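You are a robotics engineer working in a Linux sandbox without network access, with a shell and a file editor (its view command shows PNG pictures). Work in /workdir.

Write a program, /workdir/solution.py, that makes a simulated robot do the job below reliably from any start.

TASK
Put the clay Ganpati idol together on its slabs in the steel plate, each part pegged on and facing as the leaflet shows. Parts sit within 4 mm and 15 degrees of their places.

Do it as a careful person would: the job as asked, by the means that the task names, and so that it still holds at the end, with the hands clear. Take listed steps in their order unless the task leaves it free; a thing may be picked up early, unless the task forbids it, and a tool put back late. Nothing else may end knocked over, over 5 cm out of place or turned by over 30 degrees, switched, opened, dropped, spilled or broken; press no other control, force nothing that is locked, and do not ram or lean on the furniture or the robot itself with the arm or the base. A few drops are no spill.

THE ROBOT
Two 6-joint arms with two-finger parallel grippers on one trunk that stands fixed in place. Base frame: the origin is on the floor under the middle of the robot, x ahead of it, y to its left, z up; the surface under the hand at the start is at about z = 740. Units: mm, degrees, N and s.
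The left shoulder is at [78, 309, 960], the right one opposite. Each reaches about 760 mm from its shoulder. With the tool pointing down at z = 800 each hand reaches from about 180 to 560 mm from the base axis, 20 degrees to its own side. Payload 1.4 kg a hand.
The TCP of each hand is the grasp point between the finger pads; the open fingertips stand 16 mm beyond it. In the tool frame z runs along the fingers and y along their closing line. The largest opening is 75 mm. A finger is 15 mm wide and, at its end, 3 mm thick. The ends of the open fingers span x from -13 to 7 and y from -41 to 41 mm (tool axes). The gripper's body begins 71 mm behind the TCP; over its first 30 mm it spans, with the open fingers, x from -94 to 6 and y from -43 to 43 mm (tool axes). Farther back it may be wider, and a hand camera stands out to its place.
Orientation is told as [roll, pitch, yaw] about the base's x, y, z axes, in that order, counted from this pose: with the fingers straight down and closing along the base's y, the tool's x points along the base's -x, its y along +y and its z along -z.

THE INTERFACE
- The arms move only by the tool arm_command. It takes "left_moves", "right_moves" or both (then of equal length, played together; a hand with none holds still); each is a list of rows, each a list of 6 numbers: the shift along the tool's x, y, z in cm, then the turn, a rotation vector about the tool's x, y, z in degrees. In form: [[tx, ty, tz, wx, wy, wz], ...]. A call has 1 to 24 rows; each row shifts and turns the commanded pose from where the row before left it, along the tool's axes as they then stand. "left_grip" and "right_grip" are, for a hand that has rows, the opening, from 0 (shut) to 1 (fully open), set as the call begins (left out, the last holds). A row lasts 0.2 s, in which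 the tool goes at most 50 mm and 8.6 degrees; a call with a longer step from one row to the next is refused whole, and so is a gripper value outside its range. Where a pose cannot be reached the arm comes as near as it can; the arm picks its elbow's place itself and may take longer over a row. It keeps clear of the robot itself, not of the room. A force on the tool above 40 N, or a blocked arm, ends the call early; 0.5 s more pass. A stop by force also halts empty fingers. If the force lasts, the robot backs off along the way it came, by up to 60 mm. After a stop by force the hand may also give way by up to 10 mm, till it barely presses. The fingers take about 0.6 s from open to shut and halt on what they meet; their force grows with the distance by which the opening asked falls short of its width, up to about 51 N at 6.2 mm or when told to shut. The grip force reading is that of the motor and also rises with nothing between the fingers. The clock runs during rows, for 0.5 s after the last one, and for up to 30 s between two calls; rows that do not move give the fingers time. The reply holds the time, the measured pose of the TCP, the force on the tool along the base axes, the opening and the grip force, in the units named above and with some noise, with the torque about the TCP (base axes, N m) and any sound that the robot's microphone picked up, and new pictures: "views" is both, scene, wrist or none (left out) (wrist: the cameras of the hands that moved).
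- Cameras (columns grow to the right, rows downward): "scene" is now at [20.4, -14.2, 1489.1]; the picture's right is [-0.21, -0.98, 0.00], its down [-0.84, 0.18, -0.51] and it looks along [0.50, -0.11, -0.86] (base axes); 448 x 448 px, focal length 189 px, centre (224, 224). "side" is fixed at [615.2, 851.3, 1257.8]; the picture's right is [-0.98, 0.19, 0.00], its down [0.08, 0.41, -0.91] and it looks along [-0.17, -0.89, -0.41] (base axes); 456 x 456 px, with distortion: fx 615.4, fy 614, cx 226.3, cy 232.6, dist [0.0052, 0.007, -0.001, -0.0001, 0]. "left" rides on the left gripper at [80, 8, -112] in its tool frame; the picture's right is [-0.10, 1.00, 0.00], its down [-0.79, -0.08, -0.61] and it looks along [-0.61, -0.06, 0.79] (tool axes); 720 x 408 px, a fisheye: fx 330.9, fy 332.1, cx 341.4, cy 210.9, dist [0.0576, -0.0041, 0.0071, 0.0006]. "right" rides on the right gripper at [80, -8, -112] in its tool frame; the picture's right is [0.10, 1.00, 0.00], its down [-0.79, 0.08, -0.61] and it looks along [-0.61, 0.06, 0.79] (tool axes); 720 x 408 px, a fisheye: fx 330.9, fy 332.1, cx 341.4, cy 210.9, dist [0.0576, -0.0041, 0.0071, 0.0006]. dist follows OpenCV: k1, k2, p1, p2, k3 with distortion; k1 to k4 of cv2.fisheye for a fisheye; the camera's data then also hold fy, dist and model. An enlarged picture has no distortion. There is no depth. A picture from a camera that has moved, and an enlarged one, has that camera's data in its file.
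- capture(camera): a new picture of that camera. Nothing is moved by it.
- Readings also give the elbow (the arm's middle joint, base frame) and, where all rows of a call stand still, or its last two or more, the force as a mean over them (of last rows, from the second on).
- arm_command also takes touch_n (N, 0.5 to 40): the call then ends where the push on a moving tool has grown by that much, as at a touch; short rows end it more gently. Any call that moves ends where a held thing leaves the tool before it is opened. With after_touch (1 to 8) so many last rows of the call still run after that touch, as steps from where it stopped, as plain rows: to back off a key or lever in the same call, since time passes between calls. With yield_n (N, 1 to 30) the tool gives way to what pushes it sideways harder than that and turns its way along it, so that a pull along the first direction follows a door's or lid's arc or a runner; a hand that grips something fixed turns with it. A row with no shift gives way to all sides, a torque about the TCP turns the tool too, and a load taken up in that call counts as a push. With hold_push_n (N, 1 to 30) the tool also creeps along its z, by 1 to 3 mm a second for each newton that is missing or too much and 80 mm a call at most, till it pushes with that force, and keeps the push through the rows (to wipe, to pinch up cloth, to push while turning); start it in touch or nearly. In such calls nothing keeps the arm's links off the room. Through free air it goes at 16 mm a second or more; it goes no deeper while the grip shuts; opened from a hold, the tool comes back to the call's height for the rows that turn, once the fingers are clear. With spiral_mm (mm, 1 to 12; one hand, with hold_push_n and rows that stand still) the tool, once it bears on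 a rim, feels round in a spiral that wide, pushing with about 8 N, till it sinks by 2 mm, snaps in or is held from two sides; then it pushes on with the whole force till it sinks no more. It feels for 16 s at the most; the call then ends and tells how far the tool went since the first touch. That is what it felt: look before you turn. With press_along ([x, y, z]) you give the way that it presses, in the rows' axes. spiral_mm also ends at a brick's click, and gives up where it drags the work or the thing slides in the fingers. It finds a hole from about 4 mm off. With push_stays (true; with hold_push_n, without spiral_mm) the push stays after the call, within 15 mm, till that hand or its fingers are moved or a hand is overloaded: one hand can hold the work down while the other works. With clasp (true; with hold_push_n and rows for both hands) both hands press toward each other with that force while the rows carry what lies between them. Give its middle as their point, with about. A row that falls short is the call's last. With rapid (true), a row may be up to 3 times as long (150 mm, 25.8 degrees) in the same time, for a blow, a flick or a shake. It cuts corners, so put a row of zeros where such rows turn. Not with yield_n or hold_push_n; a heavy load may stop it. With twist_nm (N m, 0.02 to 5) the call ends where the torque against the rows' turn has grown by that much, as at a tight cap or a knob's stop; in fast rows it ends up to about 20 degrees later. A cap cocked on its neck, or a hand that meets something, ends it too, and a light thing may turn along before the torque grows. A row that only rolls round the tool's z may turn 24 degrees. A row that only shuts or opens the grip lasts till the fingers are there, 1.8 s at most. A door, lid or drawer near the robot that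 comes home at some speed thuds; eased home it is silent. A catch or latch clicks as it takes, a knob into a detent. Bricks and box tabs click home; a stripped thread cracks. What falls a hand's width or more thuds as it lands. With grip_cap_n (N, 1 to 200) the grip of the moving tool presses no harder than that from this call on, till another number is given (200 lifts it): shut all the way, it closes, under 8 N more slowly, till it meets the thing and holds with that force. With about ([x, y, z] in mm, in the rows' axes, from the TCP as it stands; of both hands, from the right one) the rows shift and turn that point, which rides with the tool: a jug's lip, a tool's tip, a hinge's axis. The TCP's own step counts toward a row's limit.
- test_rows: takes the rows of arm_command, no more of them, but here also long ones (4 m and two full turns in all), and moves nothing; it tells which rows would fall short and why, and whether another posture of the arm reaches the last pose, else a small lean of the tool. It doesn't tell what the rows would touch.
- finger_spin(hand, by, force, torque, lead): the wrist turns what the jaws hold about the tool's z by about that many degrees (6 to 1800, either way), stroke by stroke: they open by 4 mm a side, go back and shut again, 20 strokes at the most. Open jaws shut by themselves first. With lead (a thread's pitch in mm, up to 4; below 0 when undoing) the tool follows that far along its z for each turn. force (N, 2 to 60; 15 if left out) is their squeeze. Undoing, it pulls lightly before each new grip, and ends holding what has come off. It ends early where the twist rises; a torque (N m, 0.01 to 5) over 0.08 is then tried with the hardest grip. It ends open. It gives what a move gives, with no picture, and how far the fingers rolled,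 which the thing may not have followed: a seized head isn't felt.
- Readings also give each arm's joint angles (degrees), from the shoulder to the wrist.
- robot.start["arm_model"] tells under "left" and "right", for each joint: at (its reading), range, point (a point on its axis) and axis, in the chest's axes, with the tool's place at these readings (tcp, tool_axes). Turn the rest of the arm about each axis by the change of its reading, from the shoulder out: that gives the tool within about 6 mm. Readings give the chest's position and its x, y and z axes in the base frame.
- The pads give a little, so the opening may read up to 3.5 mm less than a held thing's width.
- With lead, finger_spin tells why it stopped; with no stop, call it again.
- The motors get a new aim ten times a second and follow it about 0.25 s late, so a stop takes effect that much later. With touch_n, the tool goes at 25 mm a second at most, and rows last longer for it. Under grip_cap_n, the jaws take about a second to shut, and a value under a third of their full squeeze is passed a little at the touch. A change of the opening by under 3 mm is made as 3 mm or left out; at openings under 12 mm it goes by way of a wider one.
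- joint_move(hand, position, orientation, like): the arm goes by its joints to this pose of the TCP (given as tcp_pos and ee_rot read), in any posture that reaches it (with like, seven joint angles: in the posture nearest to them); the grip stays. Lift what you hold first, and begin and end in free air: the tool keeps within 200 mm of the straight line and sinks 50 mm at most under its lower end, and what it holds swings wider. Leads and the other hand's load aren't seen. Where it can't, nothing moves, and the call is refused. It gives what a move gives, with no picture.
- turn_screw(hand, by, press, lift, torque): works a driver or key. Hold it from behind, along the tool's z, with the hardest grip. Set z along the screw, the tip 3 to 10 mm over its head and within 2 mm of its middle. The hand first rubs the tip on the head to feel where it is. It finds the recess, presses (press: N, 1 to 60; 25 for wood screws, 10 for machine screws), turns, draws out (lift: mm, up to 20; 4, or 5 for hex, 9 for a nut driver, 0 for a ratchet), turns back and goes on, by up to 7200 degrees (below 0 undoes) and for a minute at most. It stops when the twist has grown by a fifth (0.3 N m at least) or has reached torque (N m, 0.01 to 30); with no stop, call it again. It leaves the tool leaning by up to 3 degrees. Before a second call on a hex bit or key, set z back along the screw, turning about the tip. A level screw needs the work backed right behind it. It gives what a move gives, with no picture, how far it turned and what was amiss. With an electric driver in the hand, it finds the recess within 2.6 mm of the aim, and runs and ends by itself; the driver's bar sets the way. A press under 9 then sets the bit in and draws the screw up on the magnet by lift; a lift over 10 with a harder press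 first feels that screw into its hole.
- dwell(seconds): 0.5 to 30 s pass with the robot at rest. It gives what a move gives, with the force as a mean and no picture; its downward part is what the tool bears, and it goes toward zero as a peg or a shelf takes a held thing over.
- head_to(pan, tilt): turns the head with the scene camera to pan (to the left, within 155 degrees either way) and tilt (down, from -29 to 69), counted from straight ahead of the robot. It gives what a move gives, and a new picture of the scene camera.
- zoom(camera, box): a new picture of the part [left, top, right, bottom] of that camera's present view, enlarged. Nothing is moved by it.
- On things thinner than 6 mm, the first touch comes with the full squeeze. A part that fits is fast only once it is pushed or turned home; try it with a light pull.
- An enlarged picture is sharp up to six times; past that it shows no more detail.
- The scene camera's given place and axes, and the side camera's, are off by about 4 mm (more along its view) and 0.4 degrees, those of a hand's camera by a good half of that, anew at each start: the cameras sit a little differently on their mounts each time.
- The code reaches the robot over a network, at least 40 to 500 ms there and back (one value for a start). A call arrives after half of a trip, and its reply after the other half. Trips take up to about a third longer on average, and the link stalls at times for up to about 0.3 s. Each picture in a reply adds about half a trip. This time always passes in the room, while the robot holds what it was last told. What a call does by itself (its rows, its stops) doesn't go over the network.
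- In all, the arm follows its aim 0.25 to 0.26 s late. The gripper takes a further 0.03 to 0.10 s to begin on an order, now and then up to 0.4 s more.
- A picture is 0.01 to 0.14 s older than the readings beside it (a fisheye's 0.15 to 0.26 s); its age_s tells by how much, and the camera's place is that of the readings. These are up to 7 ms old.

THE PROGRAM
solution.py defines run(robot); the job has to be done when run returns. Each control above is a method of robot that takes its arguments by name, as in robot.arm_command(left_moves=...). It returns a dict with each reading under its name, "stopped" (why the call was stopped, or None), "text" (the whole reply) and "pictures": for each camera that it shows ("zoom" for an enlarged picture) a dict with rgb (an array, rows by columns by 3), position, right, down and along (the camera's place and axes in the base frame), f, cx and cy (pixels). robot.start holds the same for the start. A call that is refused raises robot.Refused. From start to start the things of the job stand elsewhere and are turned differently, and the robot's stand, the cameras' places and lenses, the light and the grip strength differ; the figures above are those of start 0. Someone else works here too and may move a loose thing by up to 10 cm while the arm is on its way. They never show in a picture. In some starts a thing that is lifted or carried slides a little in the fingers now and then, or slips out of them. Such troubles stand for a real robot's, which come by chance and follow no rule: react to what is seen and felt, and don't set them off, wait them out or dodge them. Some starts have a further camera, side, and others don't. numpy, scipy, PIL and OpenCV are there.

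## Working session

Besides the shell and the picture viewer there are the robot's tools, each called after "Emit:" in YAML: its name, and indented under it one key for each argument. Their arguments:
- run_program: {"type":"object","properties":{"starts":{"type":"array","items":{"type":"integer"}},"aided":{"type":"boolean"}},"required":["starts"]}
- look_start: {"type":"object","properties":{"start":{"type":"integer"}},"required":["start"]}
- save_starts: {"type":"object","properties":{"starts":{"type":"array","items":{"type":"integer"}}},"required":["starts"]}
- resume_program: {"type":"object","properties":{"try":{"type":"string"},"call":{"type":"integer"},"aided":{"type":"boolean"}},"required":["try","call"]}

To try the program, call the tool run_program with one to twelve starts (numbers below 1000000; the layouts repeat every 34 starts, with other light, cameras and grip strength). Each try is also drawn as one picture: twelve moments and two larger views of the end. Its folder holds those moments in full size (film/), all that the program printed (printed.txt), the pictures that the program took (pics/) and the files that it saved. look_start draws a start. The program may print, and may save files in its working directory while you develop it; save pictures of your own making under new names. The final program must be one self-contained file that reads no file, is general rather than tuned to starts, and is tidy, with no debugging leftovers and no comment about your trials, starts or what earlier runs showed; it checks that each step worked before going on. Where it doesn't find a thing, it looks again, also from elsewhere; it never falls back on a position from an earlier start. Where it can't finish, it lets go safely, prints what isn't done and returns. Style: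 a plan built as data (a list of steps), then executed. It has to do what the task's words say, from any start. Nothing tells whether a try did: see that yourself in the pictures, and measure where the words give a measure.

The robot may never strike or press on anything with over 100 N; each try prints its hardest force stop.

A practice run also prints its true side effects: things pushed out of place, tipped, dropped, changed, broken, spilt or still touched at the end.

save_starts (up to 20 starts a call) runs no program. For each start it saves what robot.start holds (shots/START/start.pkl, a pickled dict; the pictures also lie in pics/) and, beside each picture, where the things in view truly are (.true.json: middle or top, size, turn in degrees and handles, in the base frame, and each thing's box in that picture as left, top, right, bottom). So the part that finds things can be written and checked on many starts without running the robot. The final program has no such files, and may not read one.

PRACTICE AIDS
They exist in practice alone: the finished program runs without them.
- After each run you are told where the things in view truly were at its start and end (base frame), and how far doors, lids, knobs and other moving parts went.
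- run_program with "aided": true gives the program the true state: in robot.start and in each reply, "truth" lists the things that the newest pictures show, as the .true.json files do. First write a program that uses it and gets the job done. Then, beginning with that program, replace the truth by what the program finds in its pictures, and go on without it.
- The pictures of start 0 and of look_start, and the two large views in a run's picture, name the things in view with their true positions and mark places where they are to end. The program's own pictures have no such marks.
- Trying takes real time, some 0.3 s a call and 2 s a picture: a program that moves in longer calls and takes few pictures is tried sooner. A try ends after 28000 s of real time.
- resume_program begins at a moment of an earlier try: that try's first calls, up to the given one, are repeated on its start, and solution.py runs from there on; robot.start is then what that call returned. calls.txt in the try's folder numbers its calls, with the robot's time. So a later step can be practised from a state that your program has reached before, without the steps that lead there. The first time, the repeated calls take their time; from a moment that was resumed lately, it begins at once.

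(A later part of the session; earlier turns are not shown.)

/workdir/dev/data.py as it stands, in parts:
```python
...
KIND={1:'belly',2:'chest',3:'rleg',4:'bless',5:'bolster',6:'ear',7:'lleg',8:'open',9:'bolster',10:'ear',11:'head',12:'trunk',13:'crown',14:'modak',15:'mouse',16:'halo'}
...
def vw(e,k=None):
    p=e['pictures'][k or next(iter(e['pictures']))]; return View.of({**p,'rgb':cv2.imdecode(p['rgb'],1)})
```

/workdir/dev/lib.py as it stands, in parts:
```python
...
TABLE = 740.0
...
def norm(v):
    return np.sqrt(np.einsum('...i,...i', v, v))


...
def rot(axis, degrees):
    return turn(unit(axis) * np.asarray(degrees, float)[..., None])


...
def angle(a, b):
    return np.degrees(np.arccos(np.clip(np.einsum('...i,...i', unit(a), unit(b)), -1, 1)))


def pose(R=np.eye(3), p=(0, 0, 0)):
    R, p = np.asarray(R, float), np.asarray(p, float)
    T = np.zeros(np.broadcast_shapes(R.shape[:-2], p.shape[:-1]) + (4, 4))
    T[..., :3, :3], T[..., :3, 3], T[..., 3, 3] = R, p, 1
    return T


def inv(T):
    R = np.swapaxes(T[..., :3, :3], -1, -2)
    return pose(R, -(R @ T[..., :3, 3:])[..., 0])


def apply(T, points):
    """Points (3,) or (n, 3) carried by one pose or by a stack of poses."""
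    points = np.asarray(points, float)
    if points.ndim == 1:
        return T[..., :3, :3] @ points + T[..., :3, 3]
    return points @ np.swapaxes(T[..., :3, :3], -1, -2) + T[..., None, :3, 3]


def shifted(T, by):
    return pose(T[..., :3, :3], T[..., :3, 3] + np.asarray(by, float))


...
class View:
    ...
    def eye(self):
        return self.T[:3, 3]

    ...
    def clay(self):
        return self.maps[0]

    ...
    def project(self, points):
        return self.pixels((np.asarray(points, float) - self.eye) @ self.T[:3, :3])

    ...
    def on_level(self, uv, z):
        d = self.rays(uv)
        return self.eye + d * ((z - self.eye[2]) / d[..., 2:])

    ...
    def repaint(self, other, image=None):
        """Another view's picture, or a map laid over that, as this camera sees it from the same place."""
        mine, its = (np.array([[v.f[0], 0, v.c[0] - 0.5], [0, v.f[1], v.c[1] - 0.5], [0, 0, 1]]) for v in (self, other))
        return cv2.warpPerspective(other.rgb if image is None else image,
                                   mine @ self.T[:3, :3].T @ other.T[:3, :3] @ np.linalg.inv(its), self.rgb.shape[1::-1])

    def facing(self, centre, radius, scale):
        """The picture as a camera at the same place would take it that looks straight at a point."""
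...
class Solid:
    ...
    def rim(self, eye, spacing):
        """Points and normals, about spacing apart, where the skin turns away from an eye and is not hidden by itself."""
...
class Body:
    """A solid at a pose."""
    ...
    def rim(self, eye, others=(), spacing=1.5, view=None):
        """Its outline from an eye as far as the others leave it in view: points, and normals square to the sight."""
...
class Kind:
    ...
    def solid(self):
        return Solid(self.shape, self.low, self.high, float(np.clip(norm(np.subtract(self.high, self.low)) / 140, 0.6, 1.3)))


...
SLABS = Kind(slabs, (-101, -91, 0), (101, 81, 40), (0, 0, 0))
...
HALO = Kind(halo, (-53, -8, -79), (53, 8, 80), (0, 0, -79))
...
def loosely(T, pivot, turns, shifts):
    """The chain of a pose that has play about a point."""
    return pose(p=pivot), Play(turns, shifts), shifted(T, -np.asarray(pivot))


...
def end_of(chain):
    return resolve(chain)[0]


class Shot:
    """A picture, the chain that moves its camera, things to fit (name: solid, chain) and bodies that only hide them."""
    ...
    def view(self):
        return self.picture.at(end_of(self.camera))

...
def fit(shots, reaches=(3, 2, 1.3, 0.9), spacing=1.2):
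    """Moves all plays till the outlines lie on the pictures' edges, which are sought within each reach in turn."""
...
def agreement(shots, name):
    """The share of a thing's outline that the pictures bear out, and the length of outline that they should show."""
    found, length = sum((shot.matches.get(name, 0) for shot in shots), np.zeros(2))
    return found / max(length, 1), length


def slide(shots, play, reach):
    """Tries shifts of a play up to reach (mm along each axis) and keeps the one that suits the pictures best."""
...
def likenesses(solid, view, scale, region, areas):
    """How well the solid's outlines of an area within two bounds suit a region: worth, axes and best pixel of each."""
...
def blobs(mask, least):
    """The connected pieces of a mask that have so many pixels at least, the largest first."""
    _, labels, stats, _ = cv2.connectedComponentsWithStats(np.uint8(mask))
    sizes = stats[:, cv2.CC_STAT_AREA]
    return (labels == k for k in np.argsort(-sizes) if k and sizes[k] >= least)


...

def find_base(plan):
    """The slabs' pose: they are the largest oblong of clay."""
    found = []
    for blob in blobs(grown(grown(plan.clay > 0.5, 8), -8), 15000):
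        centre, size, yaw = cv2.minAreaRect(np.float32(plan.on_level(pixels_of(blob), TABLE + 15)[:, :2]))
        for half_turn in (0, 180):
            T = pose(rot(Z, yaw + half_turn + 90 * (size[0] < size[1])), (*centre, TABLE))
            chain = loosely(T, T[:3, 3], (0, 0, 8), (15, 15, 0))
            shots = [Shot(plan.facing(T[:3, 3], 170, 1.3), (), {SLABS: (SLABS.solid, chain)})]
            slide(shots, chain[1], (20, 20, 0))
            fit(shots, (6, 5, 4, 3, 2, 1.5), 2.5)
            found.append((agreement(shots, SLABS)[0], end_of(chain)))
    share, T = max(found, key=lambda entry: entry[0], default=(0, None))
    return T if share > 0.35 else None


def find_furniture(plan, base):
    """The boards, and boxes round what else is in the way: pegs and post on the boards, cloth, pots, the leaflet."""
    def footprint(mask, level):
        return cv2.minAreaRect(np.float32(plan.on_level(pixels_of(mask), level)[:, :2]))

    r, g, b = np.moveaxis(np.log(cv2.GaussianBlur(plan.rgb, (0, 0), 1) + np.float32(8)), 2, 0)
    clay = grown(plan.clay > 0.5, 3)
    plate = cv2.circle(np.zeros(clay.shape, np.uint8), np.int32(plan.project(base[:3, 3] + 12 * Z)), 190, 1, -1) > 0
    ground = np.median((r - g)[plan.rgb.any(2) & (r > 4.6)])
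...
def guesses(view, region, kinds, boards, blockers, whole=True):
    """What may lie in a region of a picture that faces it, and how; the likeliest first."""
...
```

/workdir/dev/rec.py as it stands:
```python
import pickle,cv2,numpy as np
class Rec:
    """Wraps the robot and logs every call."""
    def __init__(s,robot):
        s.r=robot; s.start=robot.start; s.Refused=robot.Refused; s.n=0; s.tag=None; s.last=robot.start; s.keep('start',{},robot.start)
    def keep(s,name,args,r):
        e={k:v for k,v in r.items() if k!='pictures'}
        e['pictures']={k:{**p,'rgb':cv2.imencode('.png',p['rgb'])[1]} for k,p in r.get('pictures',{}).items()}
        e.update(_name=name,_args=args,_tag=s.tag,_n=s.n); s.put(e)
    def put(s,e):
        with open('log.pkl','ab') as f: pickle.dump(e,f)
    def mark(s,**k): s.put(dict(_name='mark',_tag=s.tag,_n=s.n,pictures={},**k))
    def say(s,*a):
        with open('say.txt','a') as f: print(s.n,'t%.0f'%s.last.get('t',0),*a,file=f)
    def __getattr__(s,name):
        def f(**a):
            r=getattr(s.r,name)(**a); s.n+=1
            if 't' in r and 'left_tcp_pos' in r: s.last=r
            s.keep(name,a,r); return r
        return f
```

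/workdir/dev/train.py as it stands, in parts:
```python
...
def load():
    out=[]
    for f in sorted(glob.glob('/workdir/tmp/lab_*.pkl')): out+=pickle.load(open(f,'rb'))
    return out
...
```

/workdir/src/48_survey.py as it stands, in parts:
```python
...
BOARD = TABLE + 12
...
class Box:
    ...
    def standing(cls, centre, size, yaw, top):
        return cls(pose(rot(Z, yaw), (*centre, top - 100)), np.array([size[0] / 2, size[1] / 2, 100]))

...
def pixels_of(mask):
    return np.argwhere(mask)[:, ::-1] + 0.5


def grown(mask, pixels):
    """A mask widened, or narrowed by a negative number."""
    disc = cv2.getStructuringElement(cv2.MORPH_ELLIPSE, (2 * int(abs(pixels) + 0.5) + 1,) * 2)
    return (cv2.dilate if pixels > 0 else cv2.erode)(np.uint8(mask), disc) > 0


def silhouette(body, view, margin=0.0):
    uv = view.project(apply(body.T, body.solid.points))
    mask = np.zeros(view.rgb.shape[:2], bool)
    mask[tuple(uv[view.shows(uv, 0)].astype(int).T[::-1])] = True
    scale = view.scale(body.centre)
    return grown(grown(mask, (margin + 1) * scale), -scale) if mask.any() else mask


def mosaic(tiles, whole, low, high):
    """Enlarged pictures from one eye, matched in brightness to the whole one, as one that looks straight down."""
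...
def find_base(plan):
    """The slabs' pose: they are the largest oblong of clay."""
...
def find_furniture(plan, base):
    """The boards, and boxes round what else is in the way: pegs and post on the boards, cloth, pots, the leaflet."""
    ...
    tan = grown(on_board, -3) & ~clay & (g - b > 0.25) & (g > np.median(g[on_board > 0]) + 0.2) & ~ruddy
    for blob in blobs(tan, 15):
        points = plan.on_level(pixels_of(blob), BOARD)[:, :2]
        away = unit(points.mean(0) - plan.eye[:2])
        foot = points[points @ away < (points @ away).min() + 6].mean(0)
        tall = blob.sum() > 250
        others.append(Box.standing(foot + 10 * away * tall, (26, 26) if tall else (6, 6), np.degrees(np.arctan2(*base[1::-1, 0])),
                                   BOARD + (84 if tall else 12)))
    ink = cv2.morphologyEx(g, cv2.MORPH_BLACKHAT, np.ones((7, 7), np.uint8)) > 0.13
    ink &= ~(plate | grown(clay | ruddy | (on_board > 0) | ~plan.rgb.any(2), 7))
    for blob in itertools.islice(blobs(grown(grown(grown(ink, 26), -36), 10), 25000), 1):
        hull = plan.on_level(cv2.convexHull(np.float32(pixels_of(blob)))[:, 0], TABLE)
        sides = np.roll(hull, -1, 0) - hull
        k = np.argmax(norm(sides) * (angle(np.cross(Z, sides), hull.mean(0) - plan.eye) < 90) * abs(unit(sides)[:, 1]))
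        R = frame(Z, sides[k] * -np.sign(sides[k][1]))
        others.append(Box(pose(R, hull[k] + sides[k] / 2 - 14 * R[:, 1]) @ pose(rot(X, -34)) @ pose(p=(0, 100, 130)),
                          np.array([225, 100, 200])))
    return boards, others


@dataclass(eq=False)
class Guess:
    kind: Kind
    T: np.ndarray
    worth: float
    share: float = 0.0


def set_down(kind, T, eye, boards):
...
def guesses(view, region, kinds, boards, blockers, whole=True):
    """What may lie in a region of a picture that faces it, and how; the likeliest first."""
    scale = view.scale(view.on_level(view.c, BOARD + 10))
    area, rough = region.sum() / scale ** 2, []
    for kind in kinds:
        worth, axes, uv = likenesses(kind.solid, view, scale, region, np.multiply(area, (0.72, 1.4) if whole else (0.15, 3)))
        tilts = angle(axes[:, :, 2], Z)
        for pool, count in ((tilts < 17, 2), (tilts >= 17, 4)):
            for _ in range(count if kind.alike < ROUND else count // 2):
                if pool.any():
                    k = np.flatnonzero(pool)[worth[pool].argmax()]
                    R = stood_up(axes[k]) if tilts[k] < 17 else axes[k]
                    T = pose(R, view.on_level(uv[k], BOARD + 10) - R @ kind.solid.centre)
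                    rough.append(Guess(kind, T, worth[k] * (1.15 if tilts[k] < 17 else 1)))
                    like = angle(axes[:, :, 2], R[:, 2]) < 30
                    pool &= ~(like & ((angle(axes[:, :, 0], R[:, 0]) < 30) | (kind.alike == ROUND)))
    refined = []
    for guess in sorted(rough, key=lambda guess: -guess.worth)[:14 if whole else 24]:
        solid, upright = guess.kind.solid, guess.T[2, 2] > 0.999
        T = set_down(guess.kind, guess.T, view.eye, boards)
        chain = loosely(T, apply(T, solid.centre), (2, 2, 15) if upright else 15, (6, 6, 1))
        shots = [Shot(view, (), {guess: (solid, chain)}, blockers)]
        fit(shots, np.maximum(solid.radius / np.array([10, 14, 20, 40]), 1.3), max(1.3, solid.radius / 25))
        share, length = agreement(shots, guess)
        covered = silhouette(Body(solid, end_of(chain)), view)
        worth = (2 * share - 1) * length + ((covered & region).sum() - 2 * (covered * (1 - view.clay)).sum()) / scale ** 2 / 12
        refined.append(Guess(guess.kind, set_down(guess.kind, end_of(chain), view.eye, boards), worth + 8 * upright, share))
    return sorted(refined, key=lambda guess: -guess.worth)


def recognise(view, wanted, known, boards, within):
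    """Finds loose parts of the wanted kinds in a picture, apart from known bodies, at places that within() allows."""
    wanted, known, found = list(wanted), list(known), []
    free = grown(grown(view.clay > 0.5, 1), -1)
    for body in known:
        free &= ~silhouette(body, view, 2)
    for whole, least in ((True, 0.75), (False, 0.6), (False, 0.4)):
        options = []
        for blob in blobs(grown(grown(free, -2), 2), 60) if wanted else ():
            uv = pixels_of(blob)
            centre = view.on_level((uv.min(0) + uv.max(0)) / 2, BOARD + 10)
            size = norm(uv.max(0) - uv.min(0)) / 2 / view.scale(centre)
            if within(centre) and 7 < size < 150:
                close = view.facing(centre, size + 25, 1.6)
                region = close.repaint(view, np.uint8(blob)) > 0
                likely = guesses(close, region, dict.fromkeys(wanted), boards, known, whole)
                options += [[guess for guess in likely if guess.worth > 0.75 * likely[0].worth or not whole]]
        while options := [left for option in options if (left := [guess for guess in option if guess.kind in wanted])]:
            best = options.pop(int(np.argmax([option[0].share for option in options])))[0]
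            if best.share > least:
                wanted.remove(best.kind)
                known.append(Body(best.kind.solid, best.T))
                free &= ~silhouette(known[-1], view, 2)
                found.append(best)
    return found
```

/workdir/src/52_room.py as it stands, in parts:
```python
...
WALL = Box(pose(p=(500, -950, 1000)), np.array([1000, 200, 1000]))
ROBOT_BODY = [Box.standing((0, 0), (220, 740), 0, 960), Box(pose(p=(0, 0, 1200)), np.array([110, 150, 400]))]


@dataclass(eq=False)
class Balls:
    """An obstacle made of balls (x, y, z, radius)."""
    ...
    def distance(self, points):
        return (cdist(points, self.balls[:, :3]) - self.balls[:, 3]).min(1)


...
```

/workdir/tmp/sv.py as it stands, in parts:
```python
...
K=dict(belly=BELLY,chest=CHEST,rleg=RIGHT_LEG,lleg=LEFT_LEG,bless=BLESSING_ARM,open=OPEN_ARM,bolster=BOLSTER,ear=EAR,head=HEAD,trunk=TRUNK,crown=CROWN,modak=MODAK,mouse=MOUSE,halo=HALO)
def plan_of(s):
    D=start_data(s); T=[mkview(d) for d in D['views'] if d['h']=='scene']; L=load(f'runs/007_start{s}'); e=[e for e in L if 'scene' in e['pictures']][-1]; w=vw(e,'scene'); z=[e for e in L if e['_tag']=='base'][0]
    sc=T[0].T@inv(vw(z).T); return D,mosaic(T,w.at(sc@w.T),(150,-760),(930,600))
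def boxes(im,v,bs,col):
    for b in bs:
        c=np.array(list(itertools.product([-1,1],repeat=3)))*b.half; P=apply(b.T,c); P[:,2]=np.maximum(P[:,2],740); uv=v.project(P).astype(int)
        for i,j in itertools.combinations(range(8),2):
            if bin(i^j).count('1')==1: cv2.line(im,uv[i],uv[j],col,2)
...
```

View /workdir/tmp/a.png

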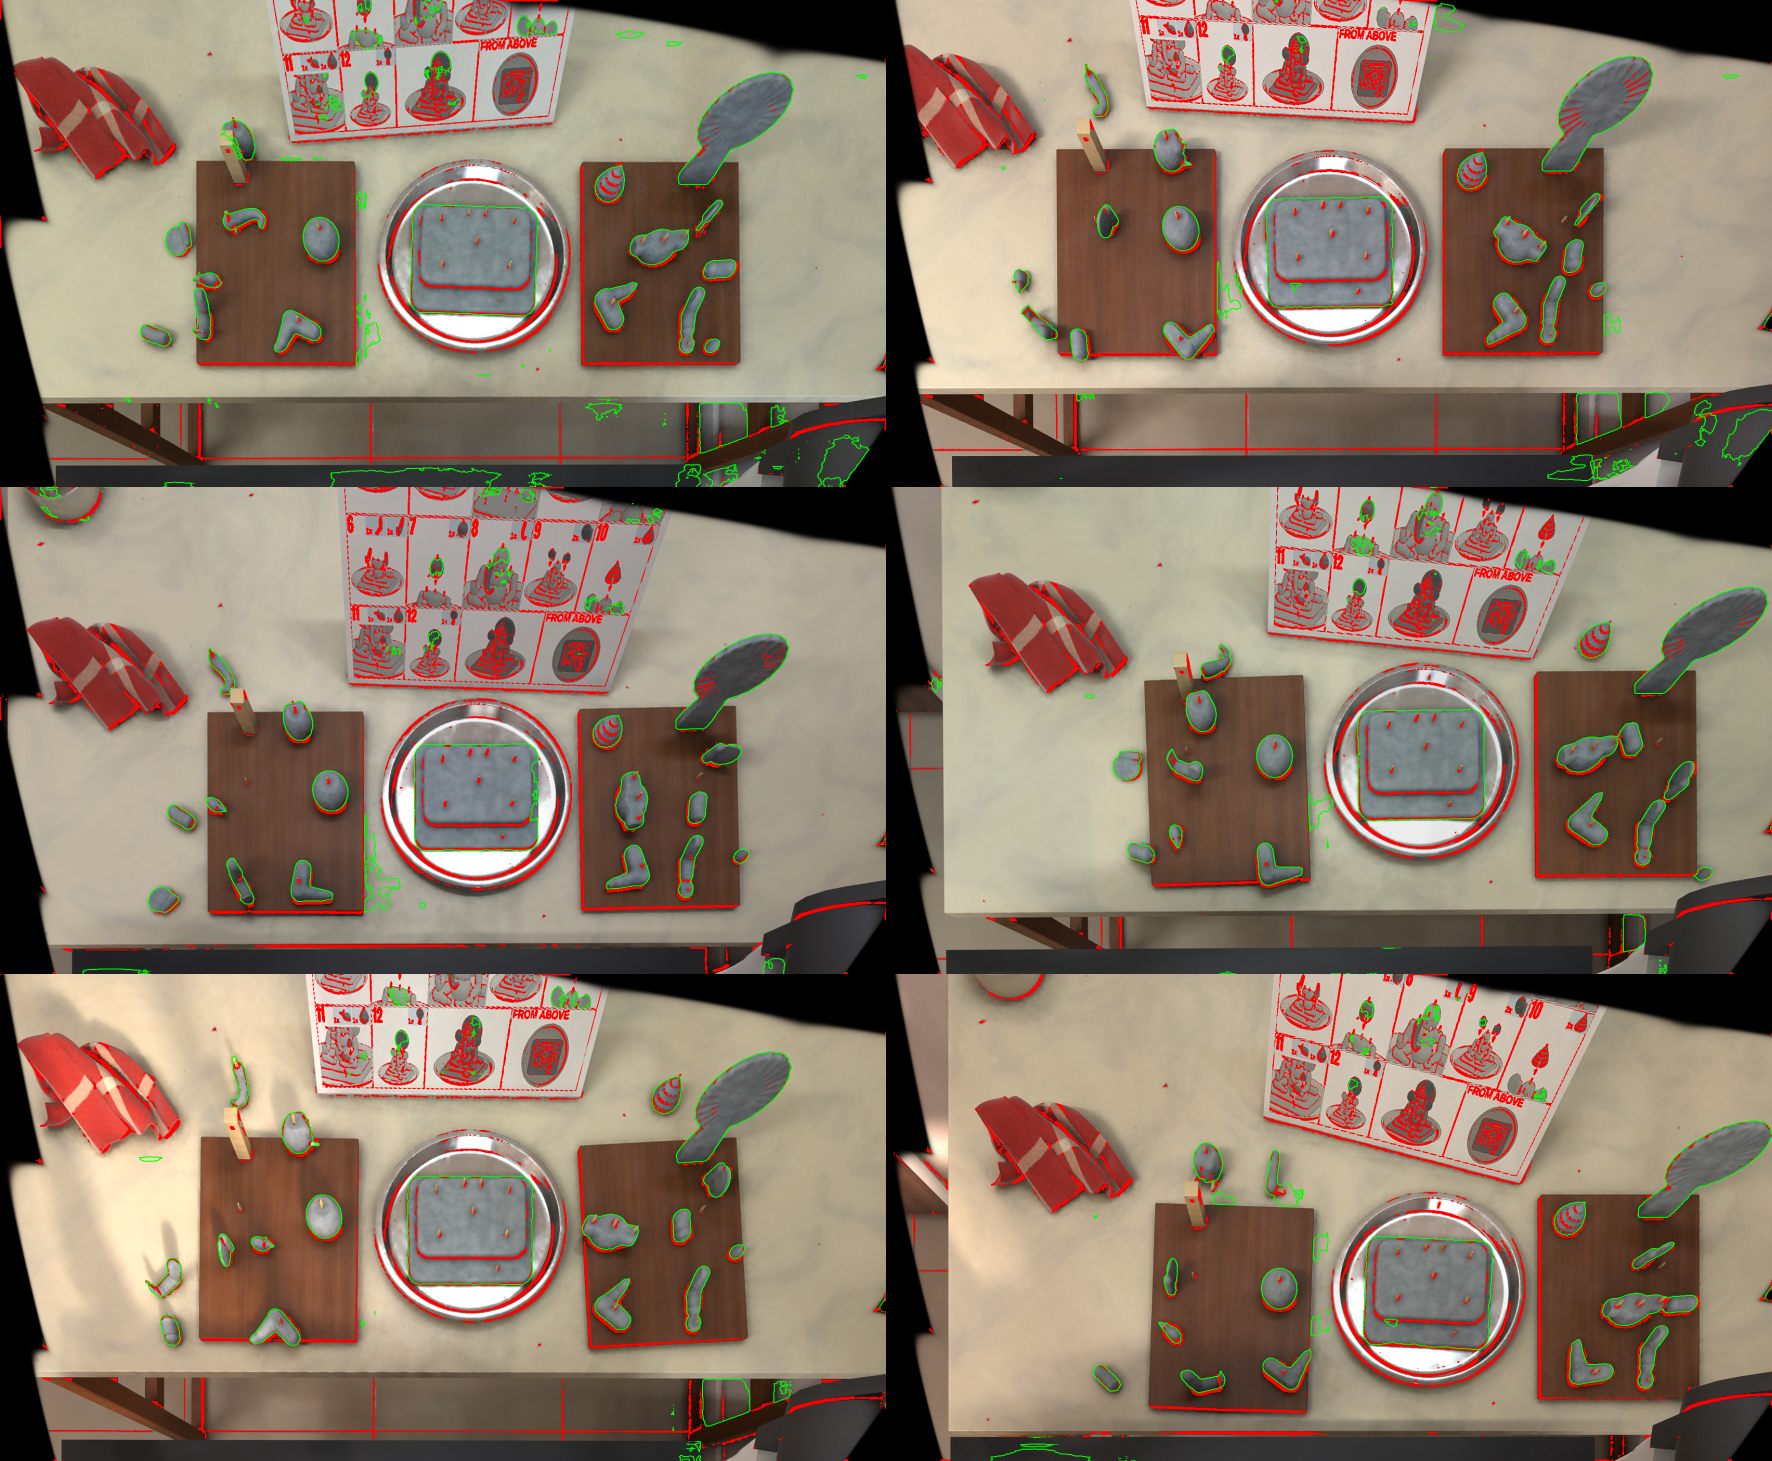

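```bash
cd /workdir
cat build.py; python - <<'E'
p='src/48_survey.py'; s=open(p).read()
a=s.index("    ink = cv2.morphologyEx"); b=s.index("@dataclass(eq=False)\nclass Guess")
s=s[:a]+'''    ink = cv2.morphologyEx(g, cv2.MORPH_BLACKHAT, np.ones((7, 7), np.uint8)) > 0.1
    ink &= ~(plate | grown(clay | ruddy | (on_board > 0) | ~plan.rgb.any(2), 7))
    return boards, [*others, find_leaflet(plan.on_level(pixels_of(ink), TABLE), base)]


def find_leaflet(ink, base):
    """A box behind the leaflet, which leans back: its foot is a long line of ink with bare table before it."""
    found = []
    for yaw in np.arange(-24, 24, 0.5):
        T = base @ pose(rot(Z, yaw))
        cells = np.histogram2d(*apply(inv(T), ink).T[:2], (np.arange(-320, 324, 4), np.arange(110, 330, 2)))[0] > 0
        line = (cells[:, :-1] | cells[:, 1:]).sum(0)
        for k in range(12, 75):
            found.append((line[k] - 2 * line[k - 12:k - 5].mean(), T @ pose(p=(0, 111 + 2 * k, 0)), cells[:, k - 1:k + 20]))
    _, T, cells = max(found, key=lambda entry: entry[0])
    inked = np.convolve(np.minimum(cells.sum(1), 3) - 0.5, np.ones(104), 'valid')
    return Box(T @ pose(rot(X, -34), (4 * inked.argmax() - 112, -8, 0)) @ pose(p=(0, 100, 130)), np.array([228, 100, 200]))


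'''+s[b:]
s=s.replace('''    scale = view.scale(view.on_level(view.c, BOARD + 10))
    area, rough = region.sum() / scale ** 2, []
    for kind in kinds:
        worth, axes, uv = likenesses(kind.solid, view, scale, region, np.multiply(area, (0.72, 1.4) if whole else (0.15, 3)))
''','''    rough = []
    for kind in kinds:
        level = BOARD - 6 + (-kind.low[2] if kind is HALO else 0.5 * kind.solid.radius)
        scale = view.scale(view.on_level(view.c, level))
        areas = region.sum() / scale ** 2 * np.array((0.72, 1.4) if whole else (0.15, 3))
        worth, axes, uv = likenesses(kind.solid, view, scale, region, areas)
''').replace("view.on_level(uv[k], BOARD + 10) - R","view.on_level(uv[k], level) - R")
s=s.replace('''        covered = silhouette(Body(solid, end_of(chain)), view)
''','''        covered, scale = silhouette(Body(solid, end_of(chain)), view), view.scale(T[:3, 3])
''').replace("7 < size < 150","7 < size < 170")
open(p,'w').write(s)
p='src/52_room.py'; s=open(p).read()
s=s.replace("ROBOT_BODY = [Box.standing((0, 0), (220, 740), 0, 960), Box(pose(p=(0, 0, 1200)), np.array([110, 150, 400]))]","ROBOT_BODY = [Box(pose(p=(0, 0, 650)), np.array([145, 415, 300])), Box(pose(p=(0, 0, 1200)), np.array([110, 150, 400]))]")
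open(p,'w').write(s)
E
python build.py
cat > tmp/sv2.py <<'E'
from sv import *
import json,os
def plan14(s):
    if not os.path.exists(f'runs/014_start{s}'): return plan_of(s)[1]
    L=load(f'runs/014_start{s}'); w=[vw(e,'scene') for e in L if e['_tag']=='whole'][0]; T=[vw(e) for e in L if e['_tag']=='tile' and e['pictures']]
    return mosaic(T,w,(150,-800),(930,620))
def truth(s):
    t=json.load(open(f'shots/{s}/pics/000_scene.true.json')); return t if isinstance(t,list) else t['things']
if __name__=='__main__':
  ims=[]
  for s in map(int,sys.argv[1:]):
    t0=time.process_time(); p=plan14(s); B=find_base(p); t2=time.process_time(); boards,others=find_furniture(p,B); t3=time.process_time(); t=truth(s); off=B[:3,3]-t[0]['centre']; off[2]=0
    F=recognise(p,[K[k] for k in KIND.values()],[Body(SLABS.solid,B)],boards,lambda c:norm((c-B[:3,3])[:2])>150 and c[0]<B[0,3]+330 and c[0]>B[0,3]-240 and others[-1].distance(c)>-10); out=[]
    pickle.dump((B,boards,others,[([k for k in K if K[k] is g.kind][0],g.T,g.share) for g in F]),open(f'tmp/room_{s}.pkl','wb'))
    for i,k in KIND.items():
        g=min([g for g in F if g.kind is K[k]],key=lambda g:norm(g.T[:3,3]-t[min(i,15)]['centre']),default=None)
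        if g is None: out.append(k+' MISSING'); continue
        if i==16: out+=['halo q%.2f'%g.share]*int(g.share<.7); continue
        d=norm(g.T[:3,3]-t[i]['centre']-off); a=angle(g.T[:3,2],Z)-t[i]['tilt']; n=360/g.kind.alike; y=(np.degrees(np.arctan2(g.T[1,0],g.T[0,0]))-t[i]['yaw']+n/2)%n-n/2
        if d>12+12*(k=='trunk') or abs(a)>12 or abs(y)>15 and t[i]['tilt']<40 or g.share<.6: out.append('%s d%.0f t%.0f y%.0f q%.2f'%(k,d,a,y,g.share))
    print(s,'%.1f %.1f %.1f'%(t2-t0,t3-t2,time.process_time()-t3),off[:2],len(boards),len(others),out,flush=True)
    im=p.rgb.copy(); boxes(im,p,boards,(0,255,255)); boxes(im,p,others[:-1],(255,0,255)); cv2.polylines(im,[p.project(apply(others[-1].T,[[-228,-100,0],[-228,-100,-130],[228,-100,-130],[228,-100,0]])).astype(np.int32)],False,(255,0,255),2)
    for g in F:
        for q in p.project(Body(g.kind.solid,g.T).rim(p.eye)[0]).astype(int): cv2.circle(im,q,1,(0,255,0) if g.share>.7 else (255,0,0),-1)
    ims.append(cv2.resize(im[60:860,200:],None,fx=.5,fy=.5,interpolation=cv2.INTER_AREA)[:,:700])
  ims=(ims+[ims[0]*0])[:6]; cv2.imwrite('tmp/a.png',np.concatenate([np.concatenate(ims[i:i+2],1) for i in range(0,len(ims)-1,2)])[...,::-1])
E
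python tmp/sv2.py 2 8 9 11 12 16
```

```text
import glob,sys
src=''.join(open(f).read().rstrip('\n')+'\n\n\n' for f in sorted(glob.glob('/workdir/src/[0-9]*.py'))).rstrip('\n')+'\n'
open('/workdir/dev/lib.py','w').write(src)
if 'final' in sys.argv: open('/workdir/solution.py','w').write(src)
2 6.2 0.3 15.3 [-2.1  9.7] 2 3 ['ear d5 t92 y21 q0.86', 'head MISSING', 'halo q0.43']
8 4.2 0.3 6.8 [15.  -0.3] 2 4 ['bless d15 t1 y0 q0.76', 'ear d6 t99 y-22 q0.89', 'modak d3 t96 y1 q1.00', 'halo MISSING']Traceback (most recent call last):
  File "/workdir/tmp/sv2.py", line 12, in <module>
    t0=time.process_time(); p=plan14(s); B=find_base(p); t2=time.process_time(); boards,others=find_furniture(p,B); t3=time.process_time(); t=truth(s); off=B[:3,3]-t[0]['centre']; off[2]=0
                                                                                               ~~~~~~~~~~~~~~^^^^^
  File "/workdir/dev/lib.py", line 971, in find_furniture
    plate = cv2.circle(np.zeros(clay.shape, np.uint8), np.int32(plan.project(base[:3, 3] + 12 * Z)), 190, 1, -1) > 0
                                                                             ~~~~^^^^^^^
TypeError: 'NoneType' object is not subscriptable
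```

View /workdir/tmp/a.png

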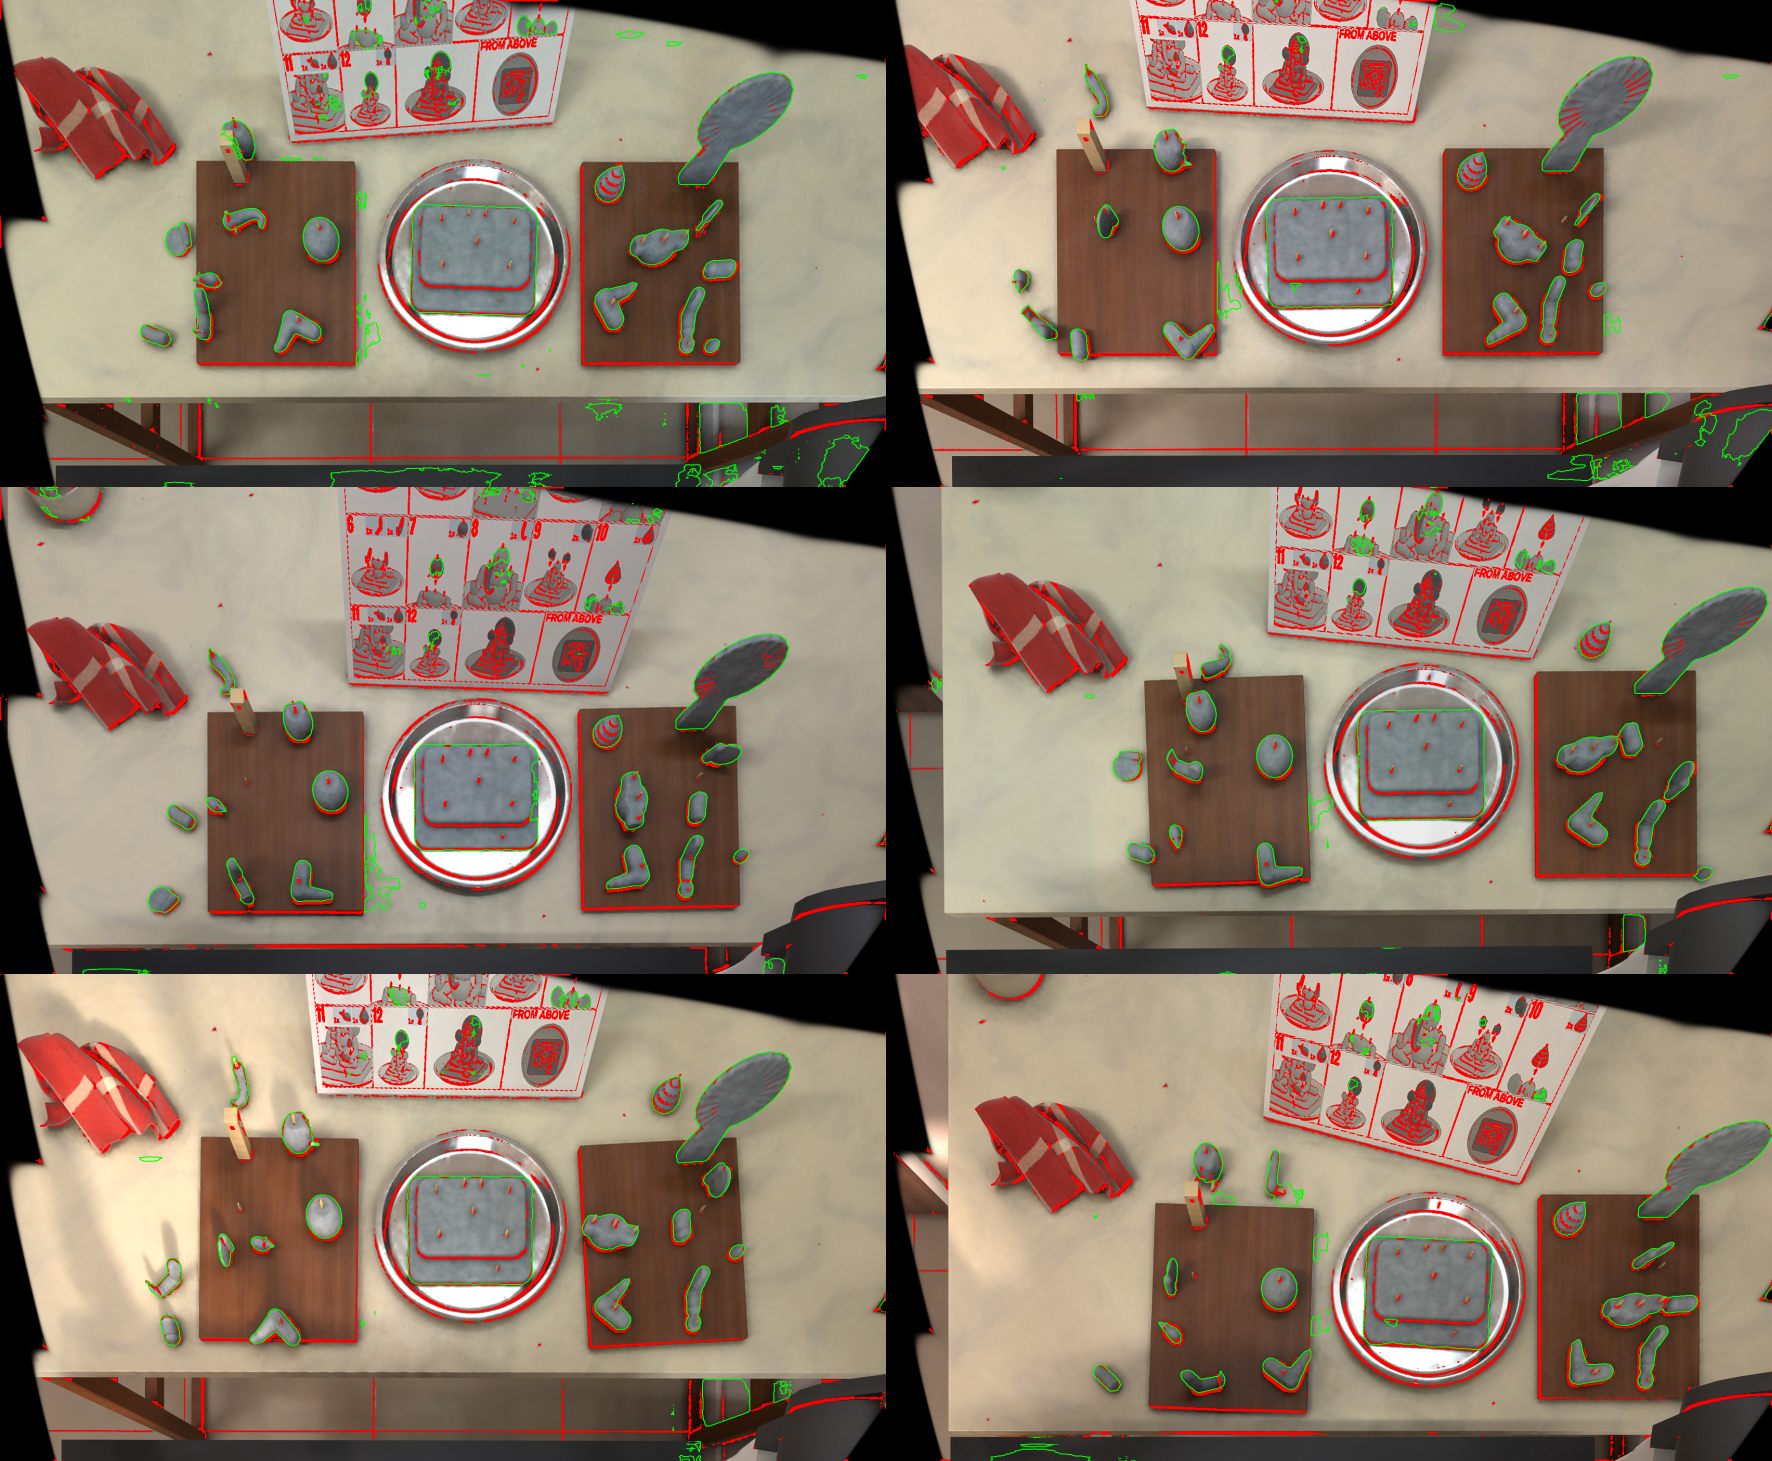

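```bash
cd /workdir; python - <<'E'
p='src/48_survey.py'; s=open(p).read()
a=s.index("def find_base"); b=s.index("def find_furniture")
s=s[:a]+'''def find_base(plan):
    """The slabs' pose: they are the largest oblong of clay. Its height tells by how much the camera's is off."""
    found = []
    for blob in itertools.islice(blobs(grown(grown(plan.clay > 0.5, 8), -8), 15000), 4):
        centre, size, yaw = cv2.minAreaRect(np.float32(plan.on_level(pixels_of(blob), TABLE + 15)[:, :2]))
        if 140 < min(size) and max(size) < 260:
            close = plan.facing(np.array([*centre, TABLE]), 170, 1.3)
            for half_turn in (0, 180):
                T = pose(rot(Z, yaw + half_turn + 90 * (size[0] < size[1])), (*centre, TABLE))
                chain = loosely(T, T[:3, 3], (0, 0, 8), (15, 15, 7))
                shots = [Shot(close, (), {SLABS: (SLABS.solid, chain)})]
                slide(shots, chain[1], (20, 20, 0))
                fit(shots, (6, 5, 4, 3, 2, 1.5), 2.5)
                found.append((agreement(shots, SLABS)[0], end_of(chain)))
    share, T = max(found, key=lambda entry: entry[0], default=(0, None))
    return T if share > 0.3 else None


'''+s[b:]
s=s.replace("                found.append((agreement(shots, SLABS)[0], end_of(chain)))\n","                found.append((agreement(shots, SLABS)[0], end_of(chain)))\n                log('base', found[-1][0], found[-1][1][:3, 3])  # dev\n")
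open(p,'w').write(s)
p='tmp/sv2.py'; s=open(p).read()
s=s.replace("B=find_base(p); t2","B=find_base(p); up=(B[:3,3]-p.eye)*(TABLE-B[2,3])/(B[2,3]-p.eye[2]); p.T=shifted(p.T,up); B=shifted(B,up); t2")
open(p,'w').write(s)
open('build.py','w').write('''import glob,sys,re
src=''.join(open(f).read().strip('\\n')+'\\n\\n\\n' for f in sorted(glob.glob('/workdir/src/[0-9]*.py'))).rstrip('\\n')+'\\n'
hook="""
class DEV:
    say=staticmethod(lambda *a,**k:None); keep=staticmethod(lambda *a,**k:None)
def log(*a): DEV.say(*a)
def keep(*a,**k): DEV.keep(*a,**k)
"""
open('/workdir/dev/lib.py','w').write(src+hook)
if 'final' in sys.argv: open('/workdir/solution.py','w').write(''.join(l for l in src.splitlines(True) if not l.rstrip().endswith('# dev')))
''')
E
python build.py; sed -i "s/^  ims=\[\]/  ims=[]; DEV.say=print/" tmp/sv2.py; python tmp/sv2.py 2 8 9 11 12 16
```

```text
base 0.6168025854290038 [ 506.3 -138.6  734. ]
base 0.8207723033970129 [ 516.2 -139.   734.3]
2 4.4 0.3 13.0 [-2.5 10. ] 2 3 ['bolster d16 t97 y-50 q0.98', 'ear d3 t91 y25 q0.89', 'head MISSING', 'trunk d26 t1 y0 q0.91', 'halo MISSING']
base 0.6053566843376876 [515.8 -90.6 738.9]
base 0.820312199838321 [525.5 -90.4 739.3]
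8 3.0 0.3 6.9 [15.  -0.3] 2 4 ['bless d15 t1 y0 q0.76', 'ear d7 t99 y-22 q0.90', 'modak d4 t96 y1 q1.00', 'halo MISSING']
base 0.5793251824918589 [ 430.2 -143.9  726.1]
base 0.8312902331728698 [ 440.3 -143.9  726.2]
9 3.3 0.3 7.5 [-0.3 -1.5] 2 4 ['head d2 t85 y177 q0.69', 'halo MISSING']
base 0.5824375726855872 [ 473.  -234.2  742.2]
base 0.8069116771958706 [ 483.3 -234.2  742. ]
11 3.0 0.3 6.6 [8.6 3.2] 2 5 ['ear d5 t78 y52 q0.98', 'trunk d38 t-2 y1 q0.87', 'modak d15 t0 y1 q0.89', 'halo q0.41']
base 0.6255122129704005 [ 513.9 -133.3  732.1]
base 0.8506667506361781 [ 523.7 -133.3  732.4]
12 2.9 0.3 5.3 [-5.3  4.9] 2 5 ['bolster d12 t127 y-29 q0.95', 'halo MISSING']
base 0.5052607920537859 [ 410.3 -245.7  738.6]
base 0.8093647303979328 [ 420.6 -246.3  738.2]
16 3.0 0.3 8.1 [ 2.7 -2.8] 2 6 ['ear d5 t108 y-26 q0.96', 'ear d3 t78 y-94 q0.94', 'modak MISSING', 'halo MISSING']
```

```bash
cd /workdir; cat > tmp/h.py <<'E'
from sv2 import *
ims=[]
for s in (8,12,9):
    p=plan14(s); B,boards,others,F=pickle.load(open(f'tmp/room_{s}.pkl','rb')); B0=find_base(p); p.T=shifted(p.T,B[:3,3]-B0[:3,3])
    blob=[b for b in blobs(grown(grown(p.clay>.5,-2),2),9000) if p.on_level(pixels_of(b).mean(0),752)[1]<-450 and p.on_level(pixels_of(b).mean(0),752)[0]>500][0]
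    uv=pixels_of(blob); c=p.on_level((uv.min(0)+uv.max(0))/2,BOARD+10); size=norm(uv.max(0)-uv.min(0))/2/p.scale(c); close=p.facing(c,size+25,1.6); reg=close.repaint(p,np.uint8(blob))>0
    G=guesses(close,reg,[HALO],boards,[]); print(size,c,others[-1].distance(c),[(int(g.worth),round(g.share,2),int(angle(g.T[:3,2],Z))) for g in G],G[0].T[:3,3] if G else 0)
    im=close.rgb.copy()
    for g,col in zip(G,[(0,255,0),(255,0,0)]):
        for q in close.project(Body(g.kind.solid,g.T).rim(p.eye)[0]).astype(int): cv2.circle(im,q,1,col,-1)
    ims.append(cv2.resize(im,(480,480)))
cv2.imwrite('tmp/a.png',np.concatenate(ims,1)[...,::-1])
E
python tmp/h.py
```

```text
193.02740986412635 [ 726.9 -505.9  762. ] 270.26900847902886 [(1103, np.float64(0.92), 0), (1097, np.float64(0.91), 0), (1074, np.float64(0.9), 0), (786, np.float64(0.58), 73), (707, np.float64(0.49), 72), (551, np.float64(0.4), 79)] [ 651.1 -447.5  831.1]
193.87746183441837 [ 697.9 -544.2  762. ] 216.86025713990767 [(1023, np.float64(0.89), 0), (1020, np.float64(0.89), 0), (1005, np.float64(0.87), 0), (1005, np.float64(0.89), 0), (679, np.float64(0.52), 74), (674, np.float64(0.5), 72)] [ 626.  -483.2  831.2]
172.35546216733002 [ 603.9 -545.5  762. ] 168.739034430426 [(988, np.float64(0.89), 0), (956, np.float64(0.87), 0), (722, np.float64(0.64), 0), (705, np.float64(0.58), 79), (663, np.float64(0.53), 78), (151, np.float64(0.21), 89)] [ 542.4 -484.1  831.1]
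```

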